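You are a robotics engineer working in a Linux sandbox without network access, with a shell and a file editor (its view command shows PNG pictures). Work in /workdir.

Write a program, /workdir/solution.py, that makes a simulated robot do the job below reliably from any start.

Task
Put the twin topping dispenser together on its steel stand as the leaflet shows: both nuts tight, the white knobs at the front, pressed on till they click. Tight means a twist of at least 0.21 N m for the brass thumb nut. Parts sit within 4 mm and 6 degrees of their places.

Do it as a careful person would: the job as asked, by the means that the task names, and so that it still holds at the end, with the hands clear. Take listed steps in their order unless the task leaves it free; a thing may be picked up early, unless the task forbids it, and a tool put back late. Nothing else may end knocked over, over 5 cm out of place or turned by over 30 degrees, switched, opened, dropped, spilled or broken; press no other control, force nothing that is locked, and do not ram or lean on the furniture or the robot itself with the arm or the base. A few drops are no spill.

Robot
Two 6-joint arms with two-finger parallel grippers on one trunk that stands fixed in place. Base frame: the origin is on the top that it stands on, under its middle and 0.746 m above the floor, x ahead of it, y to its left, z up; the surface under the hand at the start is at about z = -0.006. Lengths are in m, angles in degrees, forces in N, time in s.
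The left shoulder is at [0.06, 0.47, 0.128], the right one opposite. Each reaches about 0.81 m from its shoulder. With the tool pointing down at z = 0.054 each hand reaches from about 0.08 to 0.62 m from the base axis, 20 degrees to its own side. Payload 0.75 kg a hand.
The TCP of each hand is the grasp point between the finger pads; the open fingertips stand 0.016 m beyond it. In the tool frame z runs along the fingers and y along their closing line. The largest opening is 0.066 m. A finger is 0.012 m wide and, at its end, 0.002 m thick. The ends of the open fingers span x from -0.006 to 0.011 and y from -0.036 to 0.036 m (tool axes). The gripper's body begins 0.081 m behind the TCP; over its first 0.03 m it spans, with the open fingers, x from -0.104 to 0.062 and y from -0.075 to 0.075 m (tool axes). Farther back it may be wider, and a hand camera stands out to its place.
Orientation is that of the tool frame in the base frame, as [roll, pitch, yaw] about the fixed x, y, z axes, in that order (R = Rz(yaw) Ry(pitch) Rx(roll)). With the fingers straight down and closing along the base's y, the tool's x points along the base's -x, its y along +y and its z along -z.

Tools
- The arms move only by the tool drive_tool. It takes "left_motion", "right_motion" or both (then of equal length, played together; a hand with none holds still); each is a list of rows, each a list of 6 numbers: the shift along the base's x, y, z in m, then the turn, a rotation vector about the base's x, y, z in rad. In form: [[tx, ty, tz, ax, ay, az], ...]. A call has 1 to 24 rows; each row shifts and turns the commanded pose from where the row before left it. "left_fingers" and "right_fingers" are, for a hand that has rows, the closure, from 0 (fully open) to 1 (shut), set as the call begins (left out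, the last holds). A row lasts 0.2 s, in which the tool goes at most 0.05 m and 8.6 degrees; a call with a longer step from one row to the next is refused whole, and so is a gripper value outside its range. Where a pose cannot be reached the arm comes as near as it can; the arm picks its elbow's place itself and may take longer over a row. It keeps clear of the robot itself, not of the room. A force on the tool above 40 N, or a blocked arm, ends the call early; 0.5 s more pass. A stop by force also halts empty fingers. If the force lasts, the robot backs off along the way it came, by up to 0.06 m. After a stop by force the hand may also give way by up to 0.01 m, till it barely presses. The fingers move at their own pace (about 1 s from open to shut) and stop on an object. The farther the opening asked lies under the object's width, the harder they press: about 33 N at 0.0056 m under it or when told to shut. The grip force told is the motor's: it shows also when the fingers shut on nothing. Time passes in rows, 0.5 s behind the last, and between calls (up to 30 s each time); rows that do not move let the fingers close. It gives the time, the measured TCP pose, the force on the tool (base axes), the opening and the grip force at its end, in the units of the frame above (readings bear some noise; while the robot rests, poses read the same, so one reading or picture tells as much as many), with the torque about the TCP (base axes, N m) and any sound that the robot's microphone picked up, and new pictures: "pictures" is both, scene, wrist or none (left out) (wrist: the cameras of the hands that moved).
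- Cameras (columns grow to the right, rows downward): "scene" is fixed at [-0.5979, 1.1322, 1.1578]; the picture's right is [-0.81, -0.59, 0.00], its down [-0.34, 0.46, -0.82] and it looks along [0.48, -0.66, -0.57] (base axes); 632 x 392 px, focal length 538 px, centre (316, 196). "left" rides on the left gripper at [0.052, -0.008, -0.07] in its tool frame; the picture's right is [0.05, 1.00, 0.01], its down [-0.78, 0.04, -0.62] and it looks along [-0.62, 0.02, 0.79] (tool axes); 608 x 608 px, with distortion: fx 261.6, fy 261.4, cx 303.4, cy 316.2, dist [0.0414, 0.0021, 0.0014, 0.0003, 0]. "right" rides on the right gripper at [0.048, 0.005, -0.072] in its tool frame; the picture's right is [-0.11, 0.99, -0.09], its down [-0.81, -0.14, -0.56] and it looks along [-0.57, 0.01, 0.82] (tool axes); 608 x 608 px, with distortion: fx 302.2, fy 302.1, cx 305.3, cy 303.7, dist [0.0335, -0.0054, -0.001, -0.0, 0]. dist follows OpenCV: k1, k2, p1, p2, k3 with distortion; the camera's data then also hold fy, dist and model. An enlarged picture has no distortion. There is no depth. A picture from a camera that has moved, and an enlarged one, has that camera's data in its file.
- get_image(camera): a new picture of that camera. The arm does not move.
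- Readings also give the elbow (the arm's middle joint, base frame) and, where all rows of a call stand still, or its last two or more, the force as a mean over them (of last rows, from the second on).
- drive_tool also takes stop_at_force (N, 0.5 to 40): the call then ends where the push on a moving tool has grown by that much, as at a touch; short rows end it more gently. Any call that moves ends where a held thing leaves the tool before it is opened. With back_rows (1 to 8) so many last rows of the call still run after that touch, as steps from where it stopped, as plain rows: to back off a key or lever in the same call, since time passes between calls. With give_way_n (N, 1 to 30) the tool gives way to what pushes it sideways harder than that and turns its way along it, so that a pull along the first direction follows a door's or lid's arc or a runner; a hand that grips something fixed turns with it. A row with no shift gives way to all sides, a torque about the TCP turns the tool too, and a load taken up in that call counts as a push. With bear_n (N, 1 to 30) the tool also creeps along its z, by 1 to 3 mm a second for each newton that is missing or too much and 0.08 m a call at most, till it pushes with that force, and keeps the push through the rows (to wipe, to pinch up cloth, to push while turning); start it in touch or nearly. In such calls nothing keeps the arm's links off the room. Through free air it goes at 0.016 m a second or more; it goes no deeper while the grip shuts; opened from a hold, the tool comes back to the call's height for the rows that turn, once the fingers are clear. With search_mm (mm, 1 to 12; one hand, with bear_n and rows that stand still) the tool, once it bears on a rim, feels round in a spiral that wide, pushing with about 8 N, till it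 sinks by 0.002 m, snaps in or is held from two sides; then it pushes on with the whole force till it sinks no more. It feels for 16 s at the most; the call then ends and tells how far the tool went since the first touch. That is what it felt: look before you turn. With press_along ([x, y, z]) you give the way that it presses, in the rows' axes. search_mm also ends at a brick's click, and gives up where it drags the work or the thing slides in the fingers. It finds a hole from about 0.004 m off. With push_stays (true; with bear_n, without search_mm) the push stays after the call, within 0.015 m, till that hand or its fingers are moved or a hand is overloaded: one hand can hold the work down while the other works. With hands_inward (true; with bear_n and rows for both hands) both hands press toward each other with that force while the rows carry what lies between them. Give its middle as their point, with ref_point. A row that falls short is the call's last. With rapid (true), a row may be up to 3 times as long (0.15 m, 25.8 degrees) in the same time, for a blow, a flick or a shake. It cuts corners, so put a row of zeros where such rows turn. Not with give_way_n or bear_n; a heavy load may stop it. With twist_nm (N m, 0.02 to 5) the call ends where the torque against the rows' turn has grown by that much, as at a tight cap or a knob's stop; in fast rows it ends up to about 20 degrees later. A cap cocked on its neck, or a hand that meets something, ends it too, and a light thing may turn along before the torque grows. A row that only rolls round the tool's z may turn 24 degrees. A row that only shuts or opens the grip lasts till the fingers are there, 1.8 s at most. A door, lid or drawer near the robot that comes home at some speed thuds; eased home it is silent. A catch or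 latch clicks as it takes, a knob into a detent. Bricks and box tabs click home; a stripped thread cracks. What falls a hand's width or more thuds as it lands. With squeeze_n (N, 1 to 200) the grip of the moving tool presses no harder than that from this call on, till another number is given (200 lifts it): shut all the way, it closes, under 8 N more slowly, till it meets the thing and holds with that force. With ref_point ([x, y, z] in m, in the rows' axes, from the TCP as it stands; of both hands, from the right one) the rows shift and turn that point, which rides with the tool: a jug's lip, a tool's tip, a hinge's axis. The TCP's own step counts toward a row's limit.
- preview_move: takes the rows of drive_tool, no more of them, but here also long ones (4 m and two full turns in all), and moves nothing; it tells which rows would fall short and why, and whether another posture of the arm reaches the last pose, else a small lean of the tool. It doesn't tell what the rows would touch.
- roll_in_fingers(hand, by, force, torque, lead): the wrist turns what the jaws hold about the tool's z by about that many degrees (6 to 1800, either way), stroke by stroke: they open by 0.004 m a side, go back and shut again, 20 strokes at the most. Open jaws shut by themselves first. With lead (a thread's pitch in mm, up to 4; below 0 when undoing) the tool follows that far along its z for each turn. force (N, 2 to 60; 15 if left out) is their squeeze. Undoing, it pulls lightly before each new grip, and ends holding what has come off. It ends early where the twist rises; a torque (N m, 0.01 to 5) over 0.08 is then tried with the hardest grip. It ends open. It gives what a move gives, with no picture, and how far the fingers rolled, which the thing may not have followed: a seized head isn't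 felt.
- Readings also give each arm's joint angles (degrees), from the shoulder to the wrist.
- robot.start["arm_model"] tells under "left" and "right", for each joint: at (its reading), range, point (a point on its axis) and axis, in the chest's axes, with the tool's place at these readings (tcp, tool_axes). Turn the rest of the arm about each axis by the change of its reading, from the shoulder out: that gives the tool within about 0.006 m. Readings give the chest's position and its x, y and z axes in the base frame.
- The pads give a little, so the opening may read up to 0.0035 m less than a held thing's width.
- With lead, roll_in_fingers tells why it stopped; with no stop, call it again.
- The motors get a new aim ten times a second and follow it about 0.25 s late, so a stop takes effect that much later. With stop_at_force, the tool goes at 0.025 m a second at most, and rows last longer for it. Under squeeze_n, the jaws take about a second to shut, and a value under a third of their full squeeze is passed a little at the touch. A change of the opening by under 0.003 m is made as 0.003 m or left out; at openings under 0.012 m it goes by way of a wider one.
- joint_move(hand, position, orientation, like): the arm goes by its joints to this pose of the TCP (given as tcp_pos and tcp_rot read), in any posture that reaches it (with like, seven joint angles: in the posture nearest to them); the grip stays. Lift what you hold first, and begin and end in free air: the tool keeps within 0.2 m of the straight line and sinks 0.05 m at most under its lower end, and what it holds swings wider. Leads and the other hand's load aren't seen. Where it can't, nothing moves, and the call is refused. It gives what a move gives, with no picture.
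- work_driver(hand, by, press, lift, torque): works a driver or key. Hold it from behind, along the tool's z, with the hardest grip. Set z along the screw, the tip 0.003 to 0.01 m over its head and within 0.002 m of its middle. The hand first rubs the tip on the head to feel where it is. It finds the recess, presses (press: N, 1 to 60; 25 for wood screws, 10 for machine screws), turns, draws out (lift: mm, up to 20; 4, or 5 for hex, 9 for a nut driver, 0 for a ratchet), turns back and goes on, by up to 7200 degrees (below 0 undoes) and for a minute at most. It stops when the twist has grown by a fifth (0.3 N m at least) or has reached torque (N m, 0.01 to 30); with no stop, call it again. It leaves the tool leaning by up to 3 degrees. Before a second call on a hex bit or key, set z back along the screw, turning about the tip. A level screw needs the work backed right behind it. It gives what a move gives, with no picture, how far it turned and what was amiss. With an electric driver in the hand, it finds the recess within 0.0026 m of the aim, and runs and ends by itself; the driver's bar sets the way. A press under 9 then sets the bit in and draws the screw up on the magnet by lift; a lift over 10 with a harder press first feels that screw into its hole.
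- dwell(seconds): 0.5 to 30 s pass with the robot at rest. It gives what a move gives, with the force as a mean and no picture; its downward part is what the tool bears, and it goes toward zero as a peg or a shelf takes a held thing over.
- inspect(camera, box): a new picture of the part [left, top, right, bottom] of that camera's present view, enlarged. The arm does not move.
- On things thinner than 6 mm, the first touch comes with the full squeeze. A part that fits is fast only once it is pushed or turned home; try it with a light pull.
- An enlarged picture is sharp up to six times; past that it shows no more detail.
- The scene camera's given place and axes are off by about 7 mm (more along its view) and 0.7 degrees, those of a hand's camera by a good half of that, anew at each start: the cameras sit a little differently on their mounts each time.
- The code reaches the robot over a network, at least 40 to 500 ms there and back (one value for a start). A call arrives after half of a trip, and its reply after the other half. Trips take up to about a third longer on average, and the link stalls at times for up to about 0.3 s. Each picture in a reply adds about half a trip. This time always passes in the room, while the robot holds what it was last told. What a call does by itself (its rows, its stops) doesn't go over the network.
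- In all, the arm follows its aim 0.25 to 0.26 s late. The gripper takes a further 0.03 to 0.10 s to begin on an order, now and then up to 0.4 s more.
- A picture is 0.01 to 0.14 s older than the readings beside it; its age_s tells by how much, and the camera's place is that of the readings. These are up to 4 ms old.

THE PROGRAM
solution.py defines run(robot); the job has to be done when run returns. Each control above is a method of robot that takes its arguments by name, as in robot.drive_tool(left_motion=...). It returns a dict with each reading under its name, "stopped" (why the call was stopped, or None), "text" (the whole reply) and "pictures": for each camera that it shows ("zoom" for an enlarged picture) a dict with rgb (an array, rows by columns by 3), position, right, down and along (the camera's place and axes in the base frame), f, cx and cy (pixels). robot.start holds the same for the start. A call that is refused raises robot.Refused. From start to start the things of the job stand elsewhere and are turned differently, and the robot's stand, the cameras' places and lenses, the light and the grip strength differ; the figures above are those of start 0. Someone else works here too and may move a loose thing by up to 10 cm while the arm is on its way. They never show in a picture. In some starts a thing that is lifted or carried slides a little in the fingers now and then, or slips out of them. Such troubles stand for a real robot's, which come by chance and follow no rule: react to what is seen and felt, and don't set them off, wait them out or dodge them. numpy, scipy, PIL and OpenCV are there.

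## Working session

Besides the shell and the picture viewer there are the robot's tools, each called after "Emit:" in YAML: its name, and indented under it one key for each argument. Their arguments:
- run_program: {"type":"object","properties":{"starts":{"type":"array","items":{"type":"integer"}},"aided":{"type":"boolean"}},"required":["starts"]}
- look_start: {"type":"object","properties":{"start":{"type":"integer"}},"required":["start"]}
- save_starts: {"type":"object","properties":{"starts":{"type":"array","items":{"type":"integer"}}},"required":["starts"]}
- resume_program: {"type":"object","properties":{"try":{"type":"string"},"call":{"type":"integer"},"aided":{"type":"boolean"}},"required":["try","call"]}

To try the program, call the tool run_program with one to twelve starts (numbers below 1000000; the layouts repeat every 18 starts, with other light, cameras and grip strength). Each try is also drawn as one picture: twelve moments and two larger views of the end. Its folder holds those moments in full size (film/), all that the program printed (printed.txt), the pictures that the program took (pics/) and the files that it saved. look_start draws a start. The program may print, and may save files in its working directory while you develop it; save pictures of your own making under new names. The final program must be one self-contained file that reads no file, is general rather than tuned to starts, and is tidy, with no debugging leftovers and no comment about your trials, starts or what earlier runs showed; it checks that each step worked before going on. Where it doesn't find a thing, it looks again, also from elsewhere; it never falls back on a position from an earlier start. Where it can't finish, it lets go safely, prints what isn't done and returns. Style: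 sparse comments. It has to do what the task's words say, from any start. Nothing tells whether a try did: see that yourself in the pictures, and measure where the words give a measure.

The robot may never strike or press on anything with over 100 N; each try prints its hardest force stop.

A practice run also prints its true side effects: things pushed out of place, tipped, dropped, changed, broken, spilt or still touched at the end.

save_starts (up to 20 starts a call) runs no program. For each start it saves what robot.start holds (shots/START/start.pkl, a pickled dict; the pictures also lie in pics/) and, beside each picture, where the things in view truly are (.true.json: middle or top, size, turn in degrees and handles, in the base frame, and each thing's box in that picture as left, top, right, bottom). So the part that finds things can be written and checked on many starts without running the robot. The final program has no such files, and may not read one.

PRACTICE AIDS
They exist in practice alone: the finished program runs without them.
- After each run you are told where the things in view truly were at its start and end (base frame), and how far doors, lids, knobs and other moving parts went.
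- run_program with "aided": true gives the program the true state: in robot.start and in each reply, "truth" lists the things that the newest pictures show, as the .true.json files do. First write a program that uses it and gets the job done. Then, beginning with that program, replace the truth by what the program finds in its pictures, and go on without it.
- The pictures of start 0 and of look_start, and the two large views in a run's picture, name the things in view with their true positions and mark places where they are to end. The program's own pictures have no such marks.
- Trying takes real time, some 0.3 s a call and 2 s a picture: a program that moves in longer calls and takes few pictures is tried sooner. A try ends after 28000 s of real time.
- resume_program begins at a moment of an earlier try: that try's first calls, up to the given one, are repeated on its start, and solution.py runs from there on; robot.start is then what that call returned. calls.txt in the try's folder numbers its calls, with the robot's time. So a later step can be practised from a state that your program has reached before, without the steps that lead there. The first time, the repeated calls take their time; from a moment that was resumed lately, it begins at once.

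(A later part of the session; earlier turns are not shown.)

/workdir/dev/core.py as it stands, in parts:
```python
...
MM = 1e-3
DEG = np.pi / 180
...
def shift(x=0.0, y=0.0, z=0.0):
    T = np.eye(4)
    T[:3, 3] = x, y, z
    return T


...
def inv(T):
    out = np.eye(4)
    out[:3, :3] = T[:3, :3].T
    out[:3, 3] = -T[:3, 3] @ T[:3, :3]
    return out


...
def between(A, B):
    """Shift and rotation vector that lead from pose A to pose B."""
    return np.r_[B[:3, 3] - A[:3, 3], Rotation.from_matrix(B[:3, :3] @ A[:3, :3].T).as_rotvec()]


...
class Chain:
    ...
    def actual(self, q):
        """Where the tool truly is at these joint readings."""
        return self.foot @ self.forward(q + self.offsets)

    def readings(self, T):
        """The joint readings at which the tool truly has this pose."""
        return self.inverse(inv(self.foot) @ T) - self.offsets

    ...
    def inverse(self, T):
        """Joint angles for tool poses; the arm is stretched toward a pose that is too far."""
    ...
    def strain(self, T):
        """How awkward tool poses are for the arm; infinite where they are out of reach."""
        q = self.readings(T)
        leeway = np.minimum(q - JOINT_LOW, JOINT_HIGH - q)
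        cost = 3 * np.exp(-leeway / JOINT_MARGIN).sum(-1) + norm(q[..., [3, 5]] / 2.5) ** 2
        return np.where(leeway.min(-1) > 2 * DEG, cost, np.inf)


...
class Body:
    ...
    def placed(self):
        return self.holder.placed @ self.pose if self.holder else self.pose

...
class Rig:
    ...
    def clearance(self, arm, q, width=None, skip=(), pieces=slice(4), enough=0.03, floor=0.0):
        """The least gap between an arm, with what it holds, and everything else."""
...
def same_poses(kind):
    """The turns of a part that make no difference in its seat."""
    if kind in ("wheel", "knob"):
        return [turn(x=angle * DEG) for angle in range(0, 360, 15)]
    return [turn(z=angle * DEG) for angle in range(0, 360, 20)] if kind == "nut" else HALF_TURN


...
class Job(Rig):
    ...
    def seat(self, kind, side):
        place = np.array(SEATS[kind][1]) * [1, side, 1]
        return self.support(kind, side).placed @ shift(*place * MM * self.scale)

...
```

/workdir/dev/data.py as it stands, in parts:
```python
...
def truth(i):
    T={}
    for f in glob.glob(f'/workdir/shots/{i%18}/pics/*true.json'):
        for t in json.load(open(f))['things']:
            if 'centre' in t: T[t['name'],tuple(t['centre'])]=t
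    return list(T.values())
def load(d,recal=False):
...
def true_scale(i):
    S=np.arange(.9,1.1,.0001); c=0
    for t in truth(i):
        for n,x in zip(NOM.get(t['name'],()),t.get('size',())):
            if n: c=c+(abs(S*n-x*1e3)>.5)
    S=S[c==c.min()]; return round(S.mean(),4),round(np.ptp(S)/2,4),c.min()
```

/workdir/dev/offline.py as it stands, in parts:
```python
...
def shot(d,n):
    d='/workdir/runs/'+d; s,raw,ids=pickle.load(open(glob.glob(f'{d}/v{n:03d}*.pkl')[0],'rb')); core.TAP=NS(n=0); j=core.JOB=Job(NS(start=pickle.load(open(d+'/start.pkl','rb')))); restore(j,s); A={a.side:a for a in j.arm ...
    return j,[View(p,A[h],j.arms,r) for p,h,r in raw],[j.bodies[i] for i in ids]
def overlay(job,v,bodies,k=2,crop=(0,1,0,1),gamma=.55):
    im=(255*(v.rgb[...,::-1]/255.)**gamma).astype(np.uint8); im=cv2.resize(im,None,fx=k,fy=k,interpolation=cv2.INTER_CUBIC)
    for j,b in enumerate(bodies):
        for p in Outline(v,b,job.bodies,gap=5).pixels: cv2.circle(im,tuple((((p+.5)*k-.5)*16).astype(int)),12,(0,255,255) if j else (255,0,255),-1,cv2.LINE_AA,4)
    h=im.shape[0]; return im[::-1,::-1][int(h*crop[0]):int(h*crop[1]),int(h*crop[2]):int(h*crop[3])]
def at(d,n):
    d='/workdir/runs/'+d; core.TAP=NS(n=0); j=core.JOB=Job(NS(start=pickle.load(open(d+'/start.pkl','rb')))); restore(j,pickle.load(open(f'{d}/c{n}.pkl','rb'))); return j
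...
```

View /tmp/m.png

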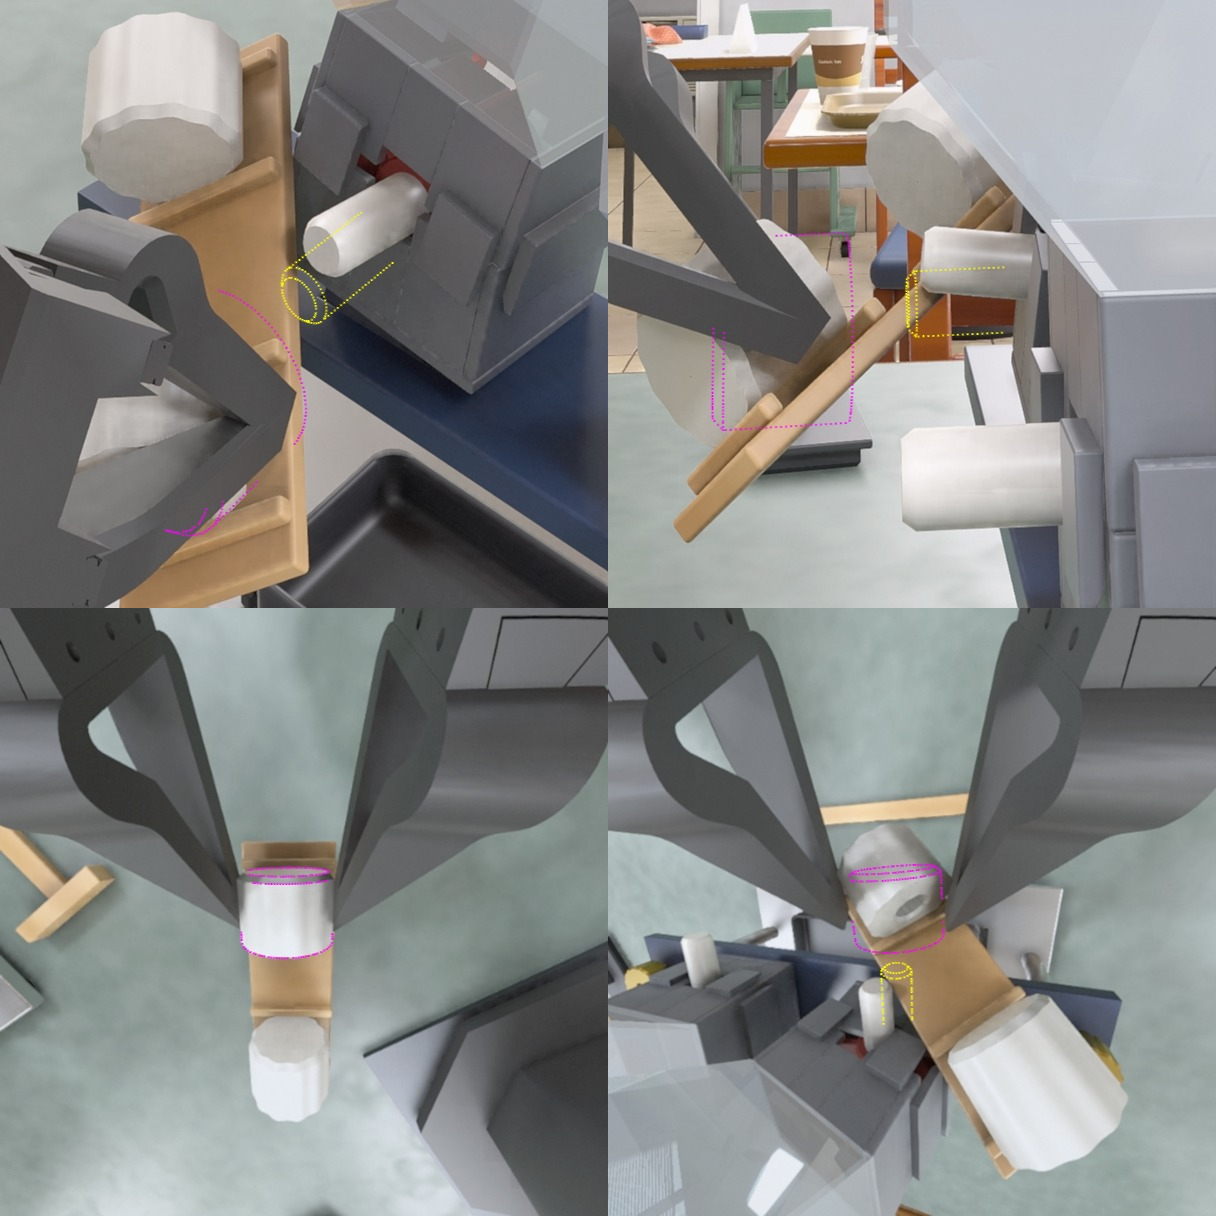

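```bash
cd /workdir; python3 - <<'E'
import sys; sys.path.insert(0,'/workdir/dev')
from offline import *
for i in (0,7,8): print([(t['size'],true_scale(i)[0]) for t in truth(i) if 'rest' in t['name']])
for n in (546,555):
    j,V,B=shot('033_start4',n); print(n,[round(a.width,4) for a in j.arms],V[-1].widths.values())
ims=[]
for d,n in (('033_start4',534),('033_start0',602)):
    j,V,B=shot(d,n); ims.append(cv2.resize(overlay(j,V[0],[],1,gamma=.8),(600,600)))
j,V,B=shot('033_start4',537); ims.append(cv2.resize(overlay(j,V[0],[],3,(.35,.85,.22,.72),gamma=.8),(600,600)))
j,V,B=shot('033_start4',555); ims.append(cv2.resize(overlay(j,V[-1],[],4,(.3,.7,.28,.68),gamma=.8),(600,600)))
cv2.imwrite('/tmp/m.png',np.vstack([np.hstack(ims[:2]),np.hstack(ims[2:])]))
E
```

```text
[([0.128, 0.043, 0.01], 1.0755)]
[([0.115, 0.038, 0.009], 0.9938)]
[([0.192, 0.058, 0.012], 0.9841), ([0.112, 0.037, 0.009], 0.9841)]
546 [0.033, 0.0634] dict_values([0.033, 0.0634])
555 [0.0393, 0.066] dict_values([0.0393, 0.066])
```

View /tmp/m.png

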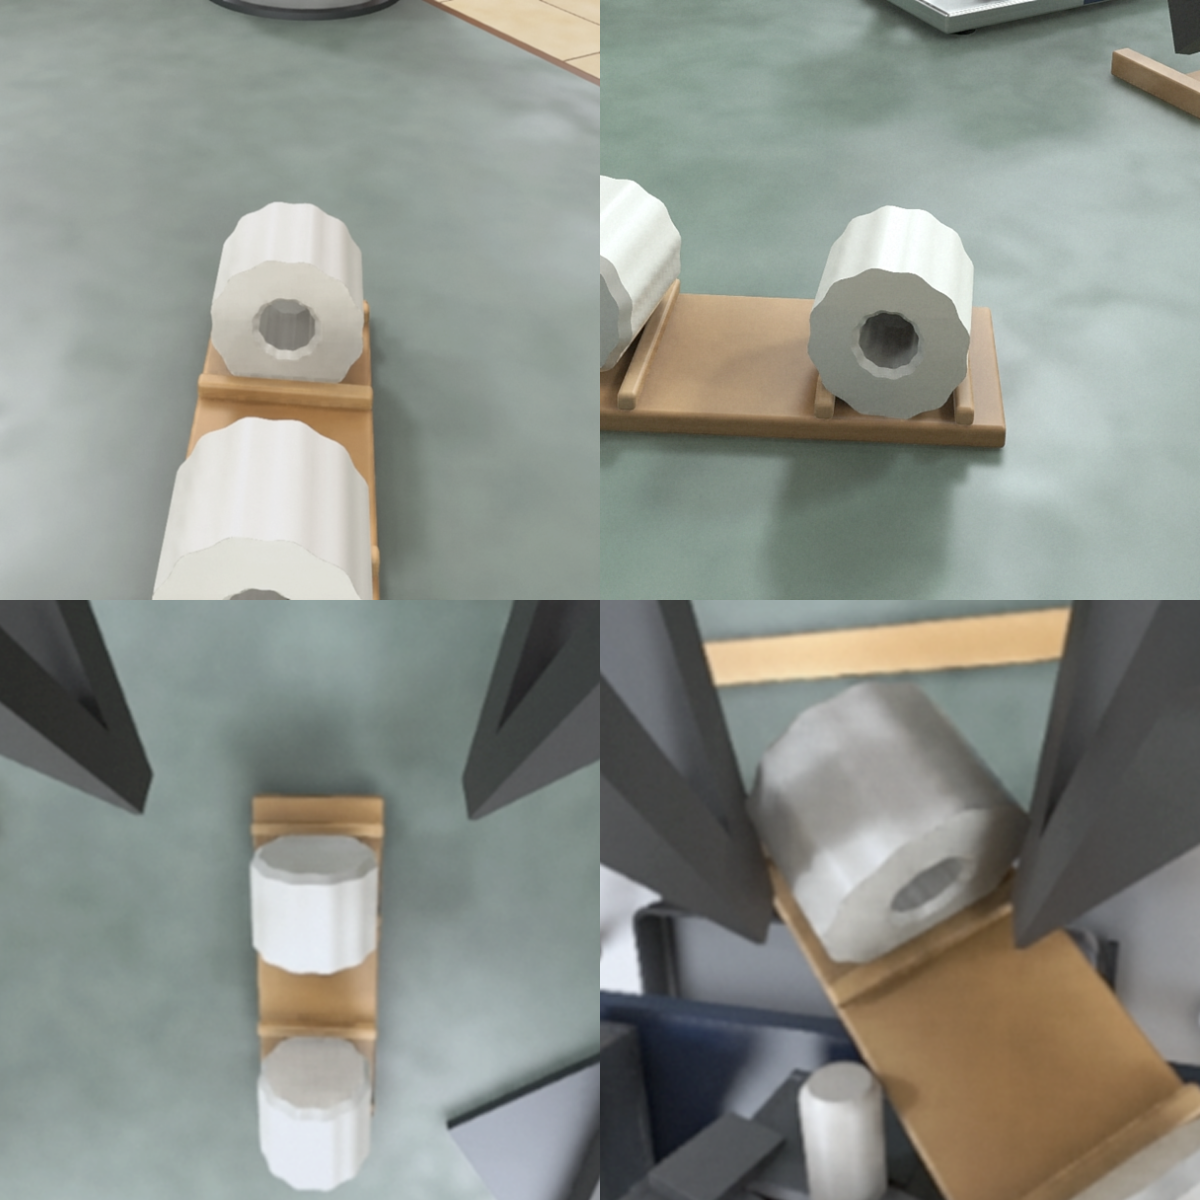

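```bash
cd /workdir && python3 - <<'E'
import sys; sys.path.insert(0,'/workdir/dev')
from offline import *
for i in range(18): print(i,true_scale(i)[0],[(t['name'][-4:],t['centre'],t['yaw'])+((t['size'],) if 'rest' in t['name'] else ()) for t in truth(i) if 'knob' in t['name']])
E
```

```text
0 1.0755 [('knob', [0.133, 0.293, 0.018], -130.0), ('knob', [0.091, 0.229, 0.017], 55.0), ('rest', [0.114, 0.259, -0.001], -119.0, [0.128, 0.043, 0.01])]
1 1.0074 [('knob', [0.238, 0.445, 0.012], -88.0), ('knob', [0.244, 0.372, 0.012], 92.0)]
2 0.9925 [('knob', [0.03, 0.309, 0.014], 104.0), ('knob', [0.047, 0.242, 0.014], -68.0)]
3 1.0786 [('knob', [0.198, 0.332, 0.021], 78.0), ('knob', [0.183, 0.261, 0.021], 78.0)]
4 1.0116 [('knob', [0.191, 0.313, 0.019], -33.0), ('knob', [0.152, 0.254, 0.019], -33.0)]
5 0.9727 [('knob', [0.136, 0.292, 0.022], 104.0), ('knob', [0.135, 0.218, 0.021], 97.0)]
6 0.9534 [('knob', [0.244, 0.449, 0.013], -23.0), ('knob', [0.218, 0.383, 0.013], 68.0)]
7 0.9938 [('knob', [0.216, 0.358, 0.016], 73.0), ('knob', [0.196, 0.292, 0.016], 64.0), ('rest', [0.206, 0.325, -0.001], -107.0, [0.115, 0.038, 0.009])]
8 0.9841 [('knob', [0.138, 0.207, 0.021], 103.0), ('knob', [0.147, 0.14, 0.021], 98.0), ('rest', [0.143, 0.174, 0.004], -82.0, [0.112, 0.037, 0.009])]
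9 1.0136 [('knob', [0.142, 0.253, 0.014], 88.0), ('knob', [0.14, 0.185, 0.014], 88.0)]
10 1.0136 [('knob', [0.177, 0.327, 0.02], -79.0), ('knob', [0.195, 0.256, 0.02], 104.0), ('rest', [0.186, 0.292, 0.003], -76.0, [0.122, 0.041, 0.01])]
11 1.0654 [('knob', [0.23, 0.403, 0.02], 90.0), ('knob', [0.23, 0.335, 0.02], 90.0)]
12 0.9389 [('knob', [0.266, 0.394, 0.02], 60.0), ('knob', [0.228, 0.327, 0.02], -32.0)]
13 0.9805 [('knob', [0.191, 0.257, 0.014], 22.0), ('rest', [0.179, 0.292, -0.003], -71.0, [0.126, 0.042, 0.009])]
14 0.9579 [('knob', [0.196, 0.292, 0.018], 77.0), ('knob', [0.197, 0.217, 0.018], -86.0)]
15 1.0755 [('knob', [0.144, 0.331, 0.016], 143.0), ('knob', [0.198, 0.288, 0.016], 141.0), ('rest', [0.171, 0.309, -0.003], -39.0, [0.115, 0.038, 0.009])]
16 0.9747 [('knob', [0.245, 0.312, 0.011], 117.0), ('knob', [0.278, 0.246, 0.011], -64.0), ('rest', [0.262, 0.279, -0.006], -63.0, [0.122, 0.041, 0.008])]
17 0.9245 [('knob', [0.234, 0.397, 0.016], -118.0), ('knob', [0.203, 0.334, 0.016], 64.0)]
```

Emit:
save_starts:
  starts: [22,40,19]

```text
shots/22: start.pkl, pics/000_scene.true.json, pics/000_right.true.json, pics/000_left.true.json
shots/40: start.pkl, pics/000_scene.true.json, pics/000_right.true.json, pics/000_left.true.json
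shots/19: start.pkl, pics/000_scene.true.json, pics/000_right.true.json, pics/000_left.true.json
```

```bash
cd /workdir && python3 - <<'E'
import json,glob
for i in (4,22,40,1,19):
    T={}
    for f in glob.glob(f'/workdir/shots/{i}/pics/*true.json'):
        for t in json.load(open(f))['things']:
            if 'centre' in t and ('knob' in t['name'] or 'bridge' in t['name']): T[t['name'],tuple(t['centre'])]=t
    print(i,[(t['name'][-6:],t['centre'],t['yaw'],t['size']) for t in T.values()])
E
python3 - <<'E'
import sys; sys.path.insert(0,'/workdir/dev')
from offline import *
for i in (2,9,11,15,3): print(i,[(t['name'],t['size']) for t in truth(i) if 'knob' in t['name'] or 'ser bridge' in t['name']])
E
```

```text
4 [('bridge', [0.267, 0.078, 0.014], 94.0, [0.283, 0.057, 0.008]), ('e knob', [0.191, 0.313, 0.019], -33.0, [0.035, 0.035, 0.026]), ('e knob', [0.152, 0.254, 0.019], -33.0, [0.035, 0.035, 0.026]), ('e rest', [0.267, 0.078, 0.003], -86.0, [0.206, 0.062, 0.013])]
22 [('bridge', [0.267, 0.078, 0.014], 94.0, [0.283, 0.057, 0.008]), ('e knob', [0.191, 0.313, 0.019], -33.0, [0.035, 0.035, 0.026]), ('e knob', [0.152, 0.254, 0.019], -33.0, [0.035, 0.035, 0.026]), ('e rest', [0.267, 0.078, 0.003], -86.0, [0.206, 0.062, 0.013]), ('b rest', [0.172, 0.283, 0.001], -123.0, [0.118, 0.039, 0.009])]
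40 [('bridge', [0.267, 0.078, 0.014], 94.0, [0.283, 0.057, 0.008]), ('e knob', [0.191, 0.313, 0.019], -33.0, [0.035, 0.035, 0.026]), ('e knob', [0.152, 0.254, 0.019], -33.0, [0.035, 0.035, 0.026]), ('e rest', [0.267, 0.078, 0.003], -86.0, [0.206, 0.062, 0.013])]
1 [('bridge', [0.261, 0.046, 0.006], 99.0, [0.282, 0.056, 0.008]), ('e knob', [0.238, 0.445, 0.012], -88.0, [0.035, 0.035, 0.026]), ('e knob', [0.244, 0.372, 0.012], 92.0, [0.035, 0.035, 0.026]), ('e rest', [0.249, 0.049, -0.004], -85.0, [0.188, 0.056, 0.012])]
19 [('bridge', [0.261, 0.046, 0.006], 99.0, [0.282, 0.056, 0.008]), ('e knob', [0.238, 0.444, 0.012], -88.0, [0.035, 0.035, 0.026]), ('e knob', [0.244, 0.372, 0.012], 92.0, [0.035, 0.035, 0.026]), ('e rest', [0.249, 0.049, -0.004], -85.0, [0.188, 0.056, 0.012])]
2 [('dispenser bridge', [0.278, 0.056, 0.008]), ('paddle knob', [0.034, 0.034, 0.026]), ('paddle knob', [0.034, 0.034, 0.026])]
9 [('dispenser bridge', [0.284, 0.057, 0.008]), ('paddle knob', [0.035, 0.035, 0.026]), ('paddle knob', [0.035, 0.035, 0.026])]
11 [('dispenser bridge', [0.298, 0.06, 0.009]), ('paddle knob', [0.037, 0.037, 0.028]), ('paddle knob', [0.037, 0.037, 0.028])]
15 [('dispenser bridge', [0.301, 0.06, 0.009]), ('paddle knob', [0.037, 0.037, 0.028]), ('paddle knob', [0.037, 0.037, 0.028]), ('knob rest', [0.115, 0.038, 0.009])]
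3 [('dispenser bridge', [0.302, 0.06, 0.009]), ('paddle knob', [0.037, 0.037, 0.028]), ('paddle knob', [0.037, 0.037, 0.028])]
```

```bash
cd /workdir; awk '$1>=629 && $1<=662' runs/033_start8/log.txt | grep -v "trim" | cut -c1-200; head -20 runs/033_start8/log.txt | grep -v trim | cut -c1-330; awk '($1>=483 && $1<=586)||($1>=750 && $1<=827)' runs/033_start1/log.txt | grep  " at \|==\|trim\|>" | cut -c1-150
```

```text
629 seated [-1.5 0.7 0.1 | 0.5 0.5 0.4] 0.672
629 checkpoint 1864 s cpu 155 MB 526
629 == hopper 1 right 0 lean 40 0.0551 [65.0, 31.0, 52.0, -32.0, 79.0, 67.0]
633 look [0.0 0.6 -0.0 | 0.0 0.0 0.1] 0.674
642 width 0.0543 0.0551 [-0.0 -0.8 -0.1 | 1.1 -0.0 -0.4]
644 held [0.9 -0.8 0.2 | -0.0 -0.2 -0.6] 0.668
644 FAILED the right arm has no free way
644 checkpoint 1903 s cpu 173 MB 526
647 held [0.1 0.3 0.1 | 0.2 -0.0 -0.0] 0.682
651 == hopper 1 right 0 lean 40 0.0551 [65.0, 31.0, 52.0, -32.0, 79.0, 67.0]
653 look [-0.0 -0.3 0.0 | 0.0 0.0 0.0] 0.653
660 width 0.0543 0.0551 [-0.3 -0.4 -0.3 | -0.3 -0.1 0.1]
662 held [0.1 0.6 0.1 | 0.2 -0.0 0.2] 0.698
662 FAILED the right arm has no free way
662 checkpoint 1973 s cpu 198 MB 526
35 0.984 -0.00128 5176 [('stand', 0.65), ('bridge', 0.62), ('leaflet', 0.6), ('dish', 0.55), ('wheel', 0.63), ('wheel', 0.67), ('nut', 0.67), ('nut', 0.67), ('knob', 0.59), ('knob', 0.49), ('lid', 0.6), ('chute', 0.6), ('chute', 0.55), ('hopper', 0.58), ('hopper', 0.59)]
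35 checkpoint 168 s cpu 46 MB 526
35 checkpoint 168 s cpu 46 MB 526
46 search 4 []
58 search 4 []
66 search 4 []
78 search 4 []
91 search 4 []
103 search 4 [(array([ 0.55, -0.51, -0.  ]), 0.5625342440614725)]
103 == room hopper hopper right [140.0 -20.0 -1.3]
106 look [0.0 -0.4 0.0 | 0.0 -0.0 -0.0] 0.6
113 width 0.0543 0.0551 [-0.4 -0.3 0.3 | -0.9 -0.3 0.5]
115 held [0.0 0.3 0.0 | 0.1 -0.1 0.2] 0.612
118 held [-0.0 -0.1 0.0 | -0.0 0.0 -0.0] 0.698
122 == dish 0 right 0 lean 10 0.0551 [48.0, 37.0, 72.0, 11.0, 65.0, -45.0]
125 look [0.5 2.3 -1.0 | -0.0 0.0 -0.1] 0.781
483 == hopper -1 right 0 lean 40 0.0563 [69.0, 31.0, 53.0, -38.0, 76.0, 63.0]
488 trim 0 [0.2 0.1 0.1] [0.1 -0.2 0.6 | -0.3 0.2 0.3]
489 trim 0 [0.6 0.5 -0.1] [0.3 -0.7 1.2 | 0.1 -0.2 -0.3]
502 at [0.6 5.7 14.9 | 0.3 0.7 1.3] 14.4 15.3
508 trim 4 [0.6 0.6 -0.3] [-0.2 0.4 0.3 | 0.1 -0.4 -0.1]
512 at [-1.8 -0.6 6.1 | -1.8 -0.2 0.2] 5.13 7.09
516 at [-2.1 -0.4 2.0 | 0.3 -0.3 0.0] 1.69 2.24
520 at [-1.1 -0.6 1.2 | -0.3 -0.4 0.2] 0.871 1.6
523 trim 0 [-0.3 0.1 0.2] [-0.2 0.0 0.8 | 0.0 -0.0 0.1]
532 at [2.4 -1.1 8.7 | -0.2 2.0 -0.6] 7.82 9.64
539 trim 4 [0.6 0.4 -0.4] [0.4 0.1 -0.4 | 0.2 -0.1 -0.2]
543 at [-1.6 0.2 4.9 | -0.5 0.3 0.3] 4.54 5.3
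547 at [-1.7 0.2 4.6 | 0.2 -0.1 0.3] 4.48 4.8
554 trim 4 [-0.5 -0.3 0.2] [-0.0 0.6 -3.8 | -0.4 0.2 0.1]
558 at [-1.0 0.1 2.4 | -1.0 1.0 0.3] 1.39 3.38
567 at [-0.8 -0.4 2.7 | 0.3 -0.1 0.7] 2.56 2.93
570 trim 0 [-0.0 0.2 0.0] [-0.4 0.4 0.1 | -0.1 -0.2 0.0]
574 at [-2.2 0.2 3.6 | -0.9 0.5 0.2] 2.92 4.38
578 at [-1.8 0.2 2.8 | 0.3 0.3 0.1] 2.5 3.07
582 at [-1.0 0.1 0.2 | 0.0 -0.0 -0.0] 0.159 0.195
586 == knob 1 left 0 lean 50 0.0346 [-74.0, 8.0, 114.0, 61.0, 54.0, 51.0]
750 == lid -1 right 0 lean 50 0.0121 [72.0, 29.0, 55.0, -48.0, 76.0, 67.0]
758 trim 3 [-0.3 0.1 0.1] [0.1 0.2 -0.6 | 0.2 0.5 0.2]
760 trim 1 [-0.3 -0.5 -0.0] [-0.3 0.1 1.3 | 0.5 0.5 -0.0]
773 at [-0.7 5.5 24.5 | -1.3 0.4 0.7] 23.6 25.3
779 trim 4 [0.5 0.2 0.0] [-0.3 -1.9 10.3 | -0.9 0.2 0.0]
783 at [-0.4 1.3 1.7 | -2.5 0.9 -0.5] -0.0237 3.41
787 at [-1.1 0.1 11.5 | 2.3 0.2 -0.9] 10.3 12.7
794 trim 4 [-0.5 0.2 0.3] [-1.0 -2.0 9.9 | -0.4 0.1 0.4]
798 at [-1.6 -3.3 1.3 | -2.4 0.7 -0.2] -0.337 2.84
807 at [0.1 -0.1 5.8 | 0.5 0.0 -0.3] 5.57 6.08
811 trim 1 [-0.3 0.1 -0.0] [-0.2 0.2 -0.6 | 0.2 -0.1 -0.0]
815 at [0.1 -1.2 5.0 | -1.4 0.2 0.5] 4.19 5.9
819 at [-0.7 -0.9 1.4 | -0.5 -0.1 -0.5] 1.14 1.66
823 at [0.4 -0.8 0.2 | -0.3 0.0 -0.3] 0.0147 0.364
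827 == lid -1 left 0 lean 40 0.0372 [-48.0, 18.0, 66.0, -26.0, 62.0, 36.0]
```

```bash
cd /workdir && grep -H "out of reach" runs/033_start*/log.txt | sed 's/runs.033_//; s/approached as far as the arm can//' | cut -c1-220; awk '($1>=760 && $1<=800)' runs/033_start1/log.txt | cut -c1-170; grep -E "^ *(77[3-9]|78[0-1])\b" runs/033_start1/calls.txt | cut -c1-220
```

```text
start0/log.txt:39   > drive_tool right hand out of reach, : row 2 (row 2: the arm would meet the robot's body; short by 0.012 m and 0.0 degrees)
start0/log.txt:54   > drive_tool left hand out of reach, : row 7 (row 7: the arm is stretched; short by 0.007 m and 3.0 degrees)
start0/log.txt:463   > drive_tool left hand out of reach, : row 6 (row 6: the arm is stretched; short by 0.012 m and 4.0 degrees)
start0/log.txt:714   > drive_tool left hand out of reach, : row 6 (row 6: the arm is stretched; short by 0.006 m and 0.0 degrees)
start4/log.txt:661   > drive_tool right hand out of reach, : row 1 (row 1: joint 6 at its end (1 is at the shoulder); short by 0.008 m and 1.0 degrees)
start4/log.txt:662   > drive_tool right hand out of reach, : row 1 (row 1: joint 6 at its end (1 is at the shoulder); short by 0.006 m and 1.0 degrees)
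start4/log.txt:667   > drive_tool right hand out of reach, : row 5 (row 5: joint 6 at its end (1 is at the shoulder); short by 0.007 m and 2.0 degrees)
start4/log.txt:668   > drive_tool right hand out of reach, : row 2 (row 2: joint 6 at its end (1 is at the shoulder); short by 0.005 m and 2.0 degrees)
start4/log.txt:669   > drive_tool right hand out of reach, : row 2 (row 2: joint 6 at its end (1 is at the shoulder); short by 0.004 m and 1.0 degrees)
760 trim 1 [-0.3 -0.5 -0.0] [-0.3 0.1 1.3 | 0.5 0.5 -0.0]
761 width 0.0129 0.0121 [-0.1 0.3 1.3 | 0.5 0.6 -0.1]
763 held [0.1 0.1 0.3 | 0.7 0.2 -0.4] 0.648
773 measure [-0.8 0.6 0.2 | 0.1 0.5 0.0] [-0.0 0.1 -0.1 | -0.1 0.0 0.1] [0.75, 0.77, 0.66, 0.73, 0.79, 0.24]
773 at [-0.7 5.5 24.5 | -1.3 0.4 0.7] 23.6 25.3
779 trim 4 [0.5 0.2 0.0] [-0.3 -1.9 10.3 | -0.9 0.2 0.0]
783 measure [-0.3 -1.1 0.1 | 0.5 -0.1 0.1] [0.4 -0.6 -0.0 | 0.3 -0.1 0.4] [0.77, 0.67, 0.7, 0.7]
783 at [-0.4 1.3 1.7 | -2.5 0.9 -0.5] -0.0237 3.41
787 measure [0.5 0.4 -0.1 | -0.2 -0.0 -0.4] [0.5 1.0 0.0 | -0.3 0.1 -0.2] [0.78, 0.66, 0.79, 0.19]
787 at [-1.1 0.1 11.5 | 2.3 0.2 -0.9] 10.3 12.7
794 trim 4 [-0.5 0.2 0.3] [-1.0 -2.0 9.9 | -0.4 0.1 0.4]
798 measure [-0.4 -0.5 -0.1 | 0.2 0.1 0.3] [0.2 0.8 0.3 | -0.0 0.0 0.1] [0.75, 0.66, 0.8, 0.29]
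798 at [-1.6 -3.3 1.3 | -2.4 0.7 -0.2] -0.337 2.84
773 1620.0 s get_image
774 1622.5 s drive_tool
775 1624.2 s drive_tool
776 1626.0 s drive_tool
777 1627.2 s drive_tool
778 1628.1 s drive_tool
779 1629.1 s drive_tool
780 1631.6 s drive_tool
781 1636.4 s drive_tool
```

```bash
cd /workdir && python3 - <<'E'
import sys; sys.path.insert(0,'/workdir/dev')
from offline import *
for n in (773,783,787,798,807):
    j,V,B=shot('033_start1',n); a=j.arms[1]; print(n,(a.q/DEG).round(2),((a.inverse(a.aim)-a.q)/DEG).round(2),(a.lags/DEG).round(2).tolist(),a.force)
j=at('033_start8',644); a=j.arms[1]; b=a.held
print([(x.kind,x.placed[:3,3].round(3).tolist()) for x in j.bodies if x.kind in('hopper','leaflet')])
print((a.q/DEG).round(),j.clearance(a,a.q),(j.arms[0].q/DEG).round())
for T in same_poses('hopper'):
    g=shift(z=.032)@j.seat('hopper',1)@T@inv(b.pose); q=a.readings(g); print((q/DEG).round(),j.clearance(a,q),a.strain(g))
E
```

```text
773 [ 72.45  32.45  44.18 -46.83  80.72  60.25] [-0.47 -3.9   5.58 -0.16 -3.3   4.  ] [[-0.41, -2.08, 0.56, -0.11, -1.69, 1.27], [-0.2, -1.08, 1.16, -0.03, -1.57, 1.33]] [ 4.8 16.7  4.4]
783 [ 72.29  31.91  49.3  -47.44  79.19  63.09] [-0.22 -1.84  4.72  0.15 -2.45  2.91] [[-0.36, -3.48, 1.36, -0.19, -3.14, 3.51], [-0.17, -1.68, 2.56, -0.1, -2.73, 3.75]] [1.1 6.1 4.8]
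787 [ 72.11  28.49  53.63 -47.37  75.34  67.39] [-0.32 -3.07  4.42 -0.36 -2.92  3.27] [[-0.36, -3.48, 1.36, -0.19, -3.14, 3.51], [-0.17, -1.68, 2.56, -0.1, -2.73, 3.75]] [-0.6 -2.2 -3.4]
798 [ 72.26  31.13  50.61 -47.47  78.62  63.15] [-0.29 -2.12  4.39 -0.21 -2.74  3.28] [[-0.35, -3.82, 2.16, -0.52, -3.02, 3.47], [-0.18, -2.2, 3.96, -0.37, -2.57, 3.65]] [ -3.  -10.6  -4. ]
807 [ 72.21  29.15  53.69 -47.91  75.64  66.38] [-0.42 -3.15  4.05 -0.32 -2.63  3.16] [[-0.35, -3.82, 2.16, -0.52, -3.02, 3.47], [-0.18, -2.2, 3.96, -0.37, -2.57, 3.65]] [ 3.8 14.9  3.6]
[('leaflet', [0.692, -0.374, 0.003]), ('hopper', [0.398, -0.099, 0.13]), ('hopper', [0.49, -0.335, 0.037])]
[ 28.   3. 111. -38.  43.  74.] 0.03 [ -6. -18. 100.  -0.  97.   3.]
[  45.   55.   11.   42.  140. -110.] -0.0014698826882015223 inf
[ 65.  32.  44. -31.  84.  63.] 0.006523971546774318 0.9353497000496034
```

```bash
cd /workdir && python3 - <<'E'
import cv2,numpy as np
a=cv2.imread('runs/033_start1/v827_seated.jpg');b=cv2.imread('runs/033_start0/v445_seated.jpg')
cv2.imwrite('/tmp/m.png',cv2.resize(np.vstack([a,b]),None,fx=.85,fy=.85,interpolation=cv2.INTER_AREA))
E
awk '($1>=827 && $1<=850)' runs/033_start1/log.txt | cut -c1-170;  awk '($1>=338 && $1<=525)' runs/033_start0/log.txt | grep  " at \|==\|held\|width" | cut -c1-150
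```

```text
827 seated [0.7 4.3 0.2 | 1.0 1.4 -0.9] 0.394
827 FAILED a lid does not sit right
827 checkpoint 2762 s cpu 164 MB 487
827 == lid -1 left 0 lean 40 0.0372 [-48.0, 18.0, 66.0, -26.0, 62.0, 36.0]
830 look [1.7 1.8 -1.6 | -0.0 0.0 -1.1] 0.671
831 trim 0 [-0.2 -0.0 0.0] [-0.3 0.6 2.1 | -0.0 -0.0 0.1]
833 trim 1 [-0.6 0.2 -0.0] [0.5 0.4 0.5 | -0.1 0.0 0.0]
834 width 0.0393 0.0372 [-0.4 -0.6 0.4 | -0.1 0.1 0.1]
836 held [0.5 -1.7 -0.3 | -1.5 -0.4 0.4] 0.687
845 measure [-0.3 1.0 0.6 | -0.2 -0.8 0.9] [0.2 0.7 -0.2 | -0.3 0.1 1.4] [0.75, 0.72, 0.68, 0.56, 0.7, 0.15]
845 at [0.3 -0.3 23.5 | 0.1 -1.0 -0.5] 23.1 24
847 trim 0 [0.1 0.2 -0.1] [0.1 -0.2 0.0 | -0.1 -0.0 -0.1]
338 == wheel -1 right 0 lean 10 0.0261 [42.0, 22.0, 72.0, 17.0, 86.0, 30.0]
348 width 0.0243 0.0261 [-0.6 0.4 0.0 | 0.2 -0.0 -0.1]
350 held [0.8 0.8 1.0 | 2.3 -0.7 -0.6] 0.374
359 at [0.5 -5.9 36.6 | -12.9 0.3 0.5] 30.7 42.5
369 at [0.4 0.8 21.1 | -0.2 0.9 -0.8] 20.7 21.6
373 at [-1.2 -0.1 13.3 | 0.1 0.0 -0.3] 13.2 13.3
377 at [0.9 0.4 4.6 | 0.9 -0.6 -0.4] 4.02 5.25
386 at [1.0 1.6 4.2 | 0.6 -0.6 0.6] 3.75 4.74
394 at [0.3 -2.1 18.1 | -1.4 1.2 -0.5] 17 19.2
398 at [-1.0 -3.6 8.9 | -0.8 -0.1 -0.2] 8.53 9.18
402 at [-0.7 -1.2 0.0 | -0.2 0.0 0.1] -0.0844 0.0963
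406 == wheel 1 left 0 lean 10 0.0261 [-47.0, 25.0, 71.0, -29.0, 70.0, -40.0]
417 width 0.0254 0.0261 [-0.8 -0.0 -0.0 | 0.1 0.2 0.2]
419 held [-0.2 0.0 0.3 | -1.0 -0.4 -0.2] 0.629
427 at [1.9 -2.6 36.9 | -9.5 -0.9 -0.4] 33.5 40.2
437 at [0.4 -0.4 14.5 | 0.6 0.3 -0.1] 14.2 14.8
441 at [0.2 1.1 0.3 | 0.7 0.2 -0.4] -0.0417 0.625
445 == hopper 1 left 0 lean 50 0.0601 [-76.0, 29.0, 58.0, 49.0, 87.0, -79.0]
459 width 0.0595 0.0601 [-0.0 0.3 -0.7 | -0.4 0.6 0.2]
461 held [-0.2 0.3 -0.2 | -0.1 -0.1 -0.0] 0.646
472 at [-0.4 2.6 22.0 | 0.6 0.1 0.3] 21.6 22.3
478 at [-1.7 -1.0 8.3 | 0.1 0.2 0.4] 8.13 8.51
482 at [-0.9 -0.5 7.0 | -0.9 -0.8 0.0] 6.16 7.88
493 at [-0.5 -1.0 4.7 | 0.6 0.3 0.1] 4.27 5.21
502 at [0.6 -0.2 4.2 | -0.3 -0.1 0.1] 3.94 4.39
513 at [-0.2 -0.6 4.9 | 0.7 0.6 0.3] 4.26 5.62
517 at [-1.1 -0.3 4.1 | -0.2 -0.4 0.2] 3.8 4.39
521 at [-0.4 -1.1 0.2 | -0.4 -0.3 0.2] -0.21 0.532
525 == hopper -1 left 1 lean 0 0.0601 [-63.0, -5.0, 119.0, -0.0, 68.0, 29.0]
```

View /tmp/m.png

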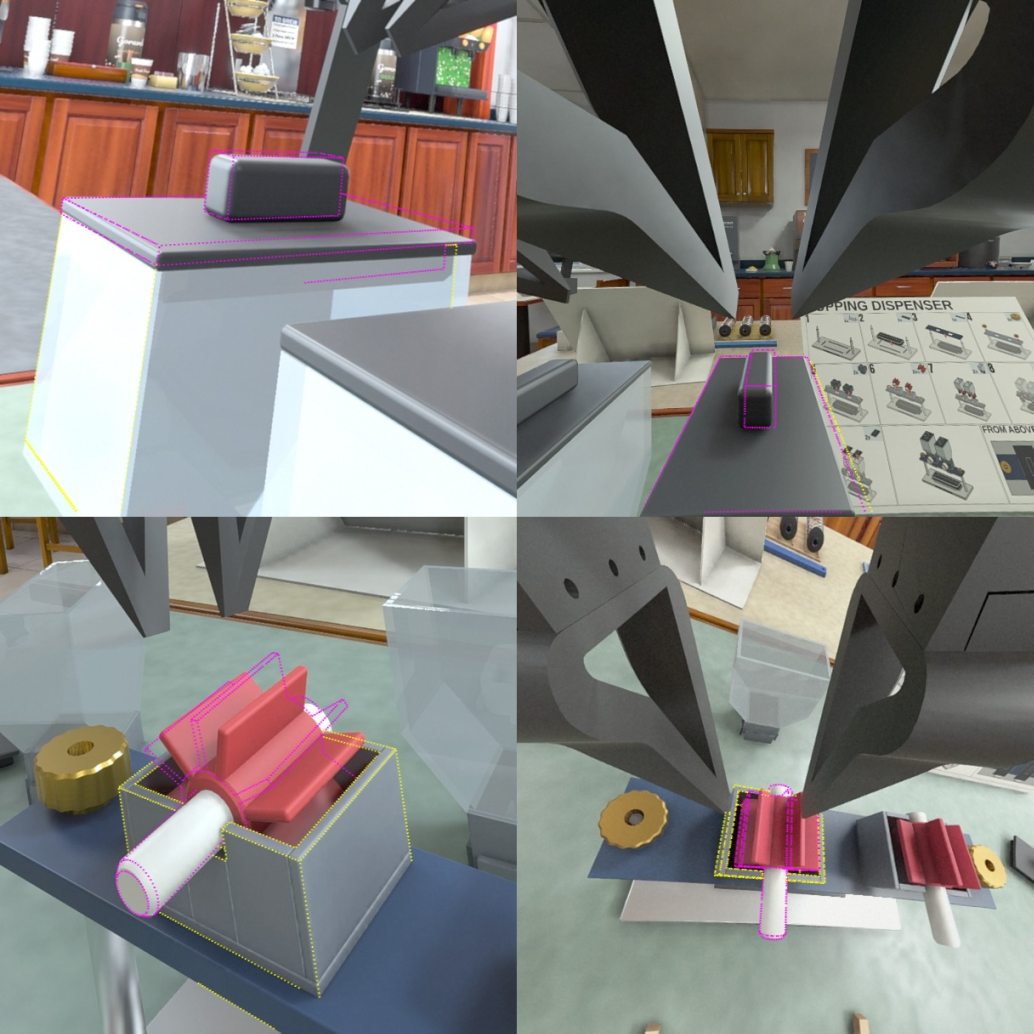

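```bash
cd /workdir && python3 - <<'E'
import sys; sys.path.insert(0,'/workdir/dev')
from offline import *
ims=[]
for d,ns in (('033_start0',(472,478,482,493,502,513,517,521)),('033_start1',(543,547,558,567,574,578,582))):
  for n in ns:
    j,V,B=shot(d,n); a=B[0].holder; print(n,(a.q/DEG).round(2),((a.inverse(a.aim)-a.q-a.lag)/DEG).round(2),(a.lag/DEG).round(1),a.force,(between(a.tool,a.actual(a.inverse(a.aim)-a.lag))[:3]/MM).round(1))
    if n in(502,): ims+=[overlay(j,v,B,1) for v in V[:2]]
cv2.imwrite('/tmp/m.png',np.hstack(ims))
E
```

```text
472 [-75.98  28.77  53.31  49.59  90.26 -76.67] [ 0.02  0.11 -0.22 -0.04 -0.01  0.01] [ 0.3 -1.1 -0.2 -0.6 -1.2  0.1] [  4.7 -15.    2.7] [ 0.3 -0.5  0.1]
478 [-76.05  28.72  55.96  49.56  88.33 -78.69] [ 0.09  0.54 -0.42 -0.09  0.15  0.51] [ 0.2  0.1 -0.4 -0.6 -0.9  0.1] [-1.8  8.8 -4.3] [ 0.9 -1.1 -2.8]
482 [-76.23  27.06  59.37  50.44  86.28 -80.81] [ 0.32  0.83 -0.02 -0.32  0.18  0.73] [ 0.3 -0.9 -0.4 -0.6 -0.9  0.1] [-1.3  4.3 -3.1] [ 2.3  0.1 -8.3]
493 [-75.75  29.34  55.53  49.39  88.02 -77.79] [-0.07 -0.25 -0.16  0.03  0.21  0.15] [ 0.3  0.6 -0.4 -0.7 -1.1  0.2] [-1.1  7.9 -3. ] [-0.8  0.7  3.2]
502 [-75.86  27.66  58.63  49.83  86.12 -79.45] [0.1  0.54 0.15 0.01 0.07 0.1 ] [ 0.2 -0.7 -0.4 -0.7 -1.1  0.2] [ 0.6 -2.9 -1. ] [ 1.  -0.1 -5.8]
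513 [-75.8   28.85  56.23  49.39  87.74 -77.66] [ 0.01  0.08 -0.28 -0.07  0.03  0.14] [ 0.   0.3 -0.3 -0.6 -1.2  0.2] [-1.9 11.5 -5.4] [ 0.  -0.6  0.7]
517 [-76.15  26.95  60.11  50.27  85.52 -79.89] [ 0.19  0.53 -0.03 -0.13  0.28  0.53] [ 0.  -1.  -0.3 -0.6 -1.2  0.2] [-0.1  3.5 -3.2] [ 1.4  0.6 -5. ]
521 [-76.02  26.98  60.73  50.26  84.78 -80.37] [ 0.17  0.03  0.11  0.    0.01 -0.01] [ 0.2  0.3 -0.3 -0.6 -1.2  0.2] [-0.2 -4.6  2.9] [ 1.4  1.  -0.9]
543 [ 69.94  32.63  49.85 -39.87  78.9   62.74] [ 0.13  0.22 -0.49 -0.07  0.39  0.14] [-0.4 -1.6  2.2  0.7 -1.3  0.5] [-3.3 -9.9 -4.1] [-0.7  0.6  0.7]
547 [ 69.91  31.08  52.78 -40.11  76.82  63.6 ] [-0.09  0.84 -0.37 -0.02  0.25  0.13] [-0.4 -3.   2.2  0.7 -1.3  0.5] [3.4 8.8 2.4] [ 1.3  1.  -6.1]
558 [ 69.83  32.94  49.9  -39.98  78.58  62.05] [-0.09 -0.11 -0.27  0.19  0.3  -0.19] [-0.4 -1.3  2.   0.4 -1.1  0.5] [0.4 3.2 1.4] [ 0.2 -1.   2. ]
567 [ 70.37  30.62  54.26 -41.34  76.14  64.62] [-0.3   0.62 -0.21  0.09  0.04 -0.17] [-0.1 -2.9  2.   0.4 -1.1  0.5] [ 0.2  0.1 -3.1] [ 2.8 -0.1 -5. ]
574 [ 70.45  33.27  49.35 -40.99  79.59  63.09] [ 0.03 -0.39  0.47 -0.19 -0.39  0.05] [-0.2 -1.3  1.9  0.6 -1.   0.7] [ -3.4 -12.2  -6.3] [ 0.  -0.4  1.7]
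578 [ 70.4   31.28  53.1  -41.26  77.11  65.21] [-0.11  0.66 -0.27 -0.08  0.22 -0.89] [-0.4 -2.9  1.9  0.6 -1.   0.7] [-0.1 -1.6 -4.9] [ 1.5  0.3 -4.9]
582 [ 70.48  31.29  53.74 -41.82  76.57  65.42] [-0.09  0.23 -0.11 -0.09 -0.18 -0.14] [-0.4 -1.3  1.9  0.6 -1.   0.7] [-1.7 -2.7  1.5] [ 1.3  0.6 -1.3]
```

View /tmp/m.png

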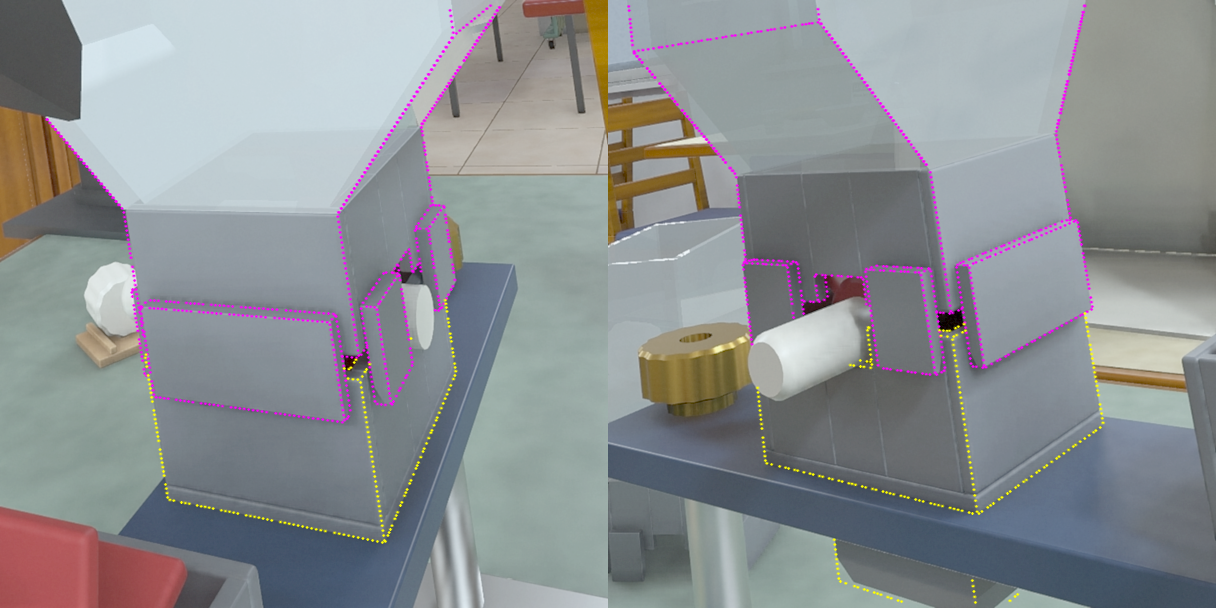

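```bash
cd /workdir && grep -n "heard" runs/033_start4/log.txt | cut -c1-100; python3 - <<'E'
import cv2,numpy as np,glob
R=[cv2.imread(glob.glob(f'runs/033_start4/v{n}_*.jpg')[0]) for n in (579,600,626)]
R.append(np.hstack([cv2.imread(glob.glob(f'runs/033_start4/v{n}_*.jpg')[0])[:,:608] for n in (589,604,630,650)]))
cv2.imwrite('/tmp/m.png',cv2.resize(np.vstack(R),None,fx=.5,fy=.5,interpolation=cv2.INTER_AREA))
E
```

```text
217:564   > drive_tool heard: thud | stopped in row 4 (left hand): the held thing left the tool; the
241:633   > drive_tool heard: thud
```

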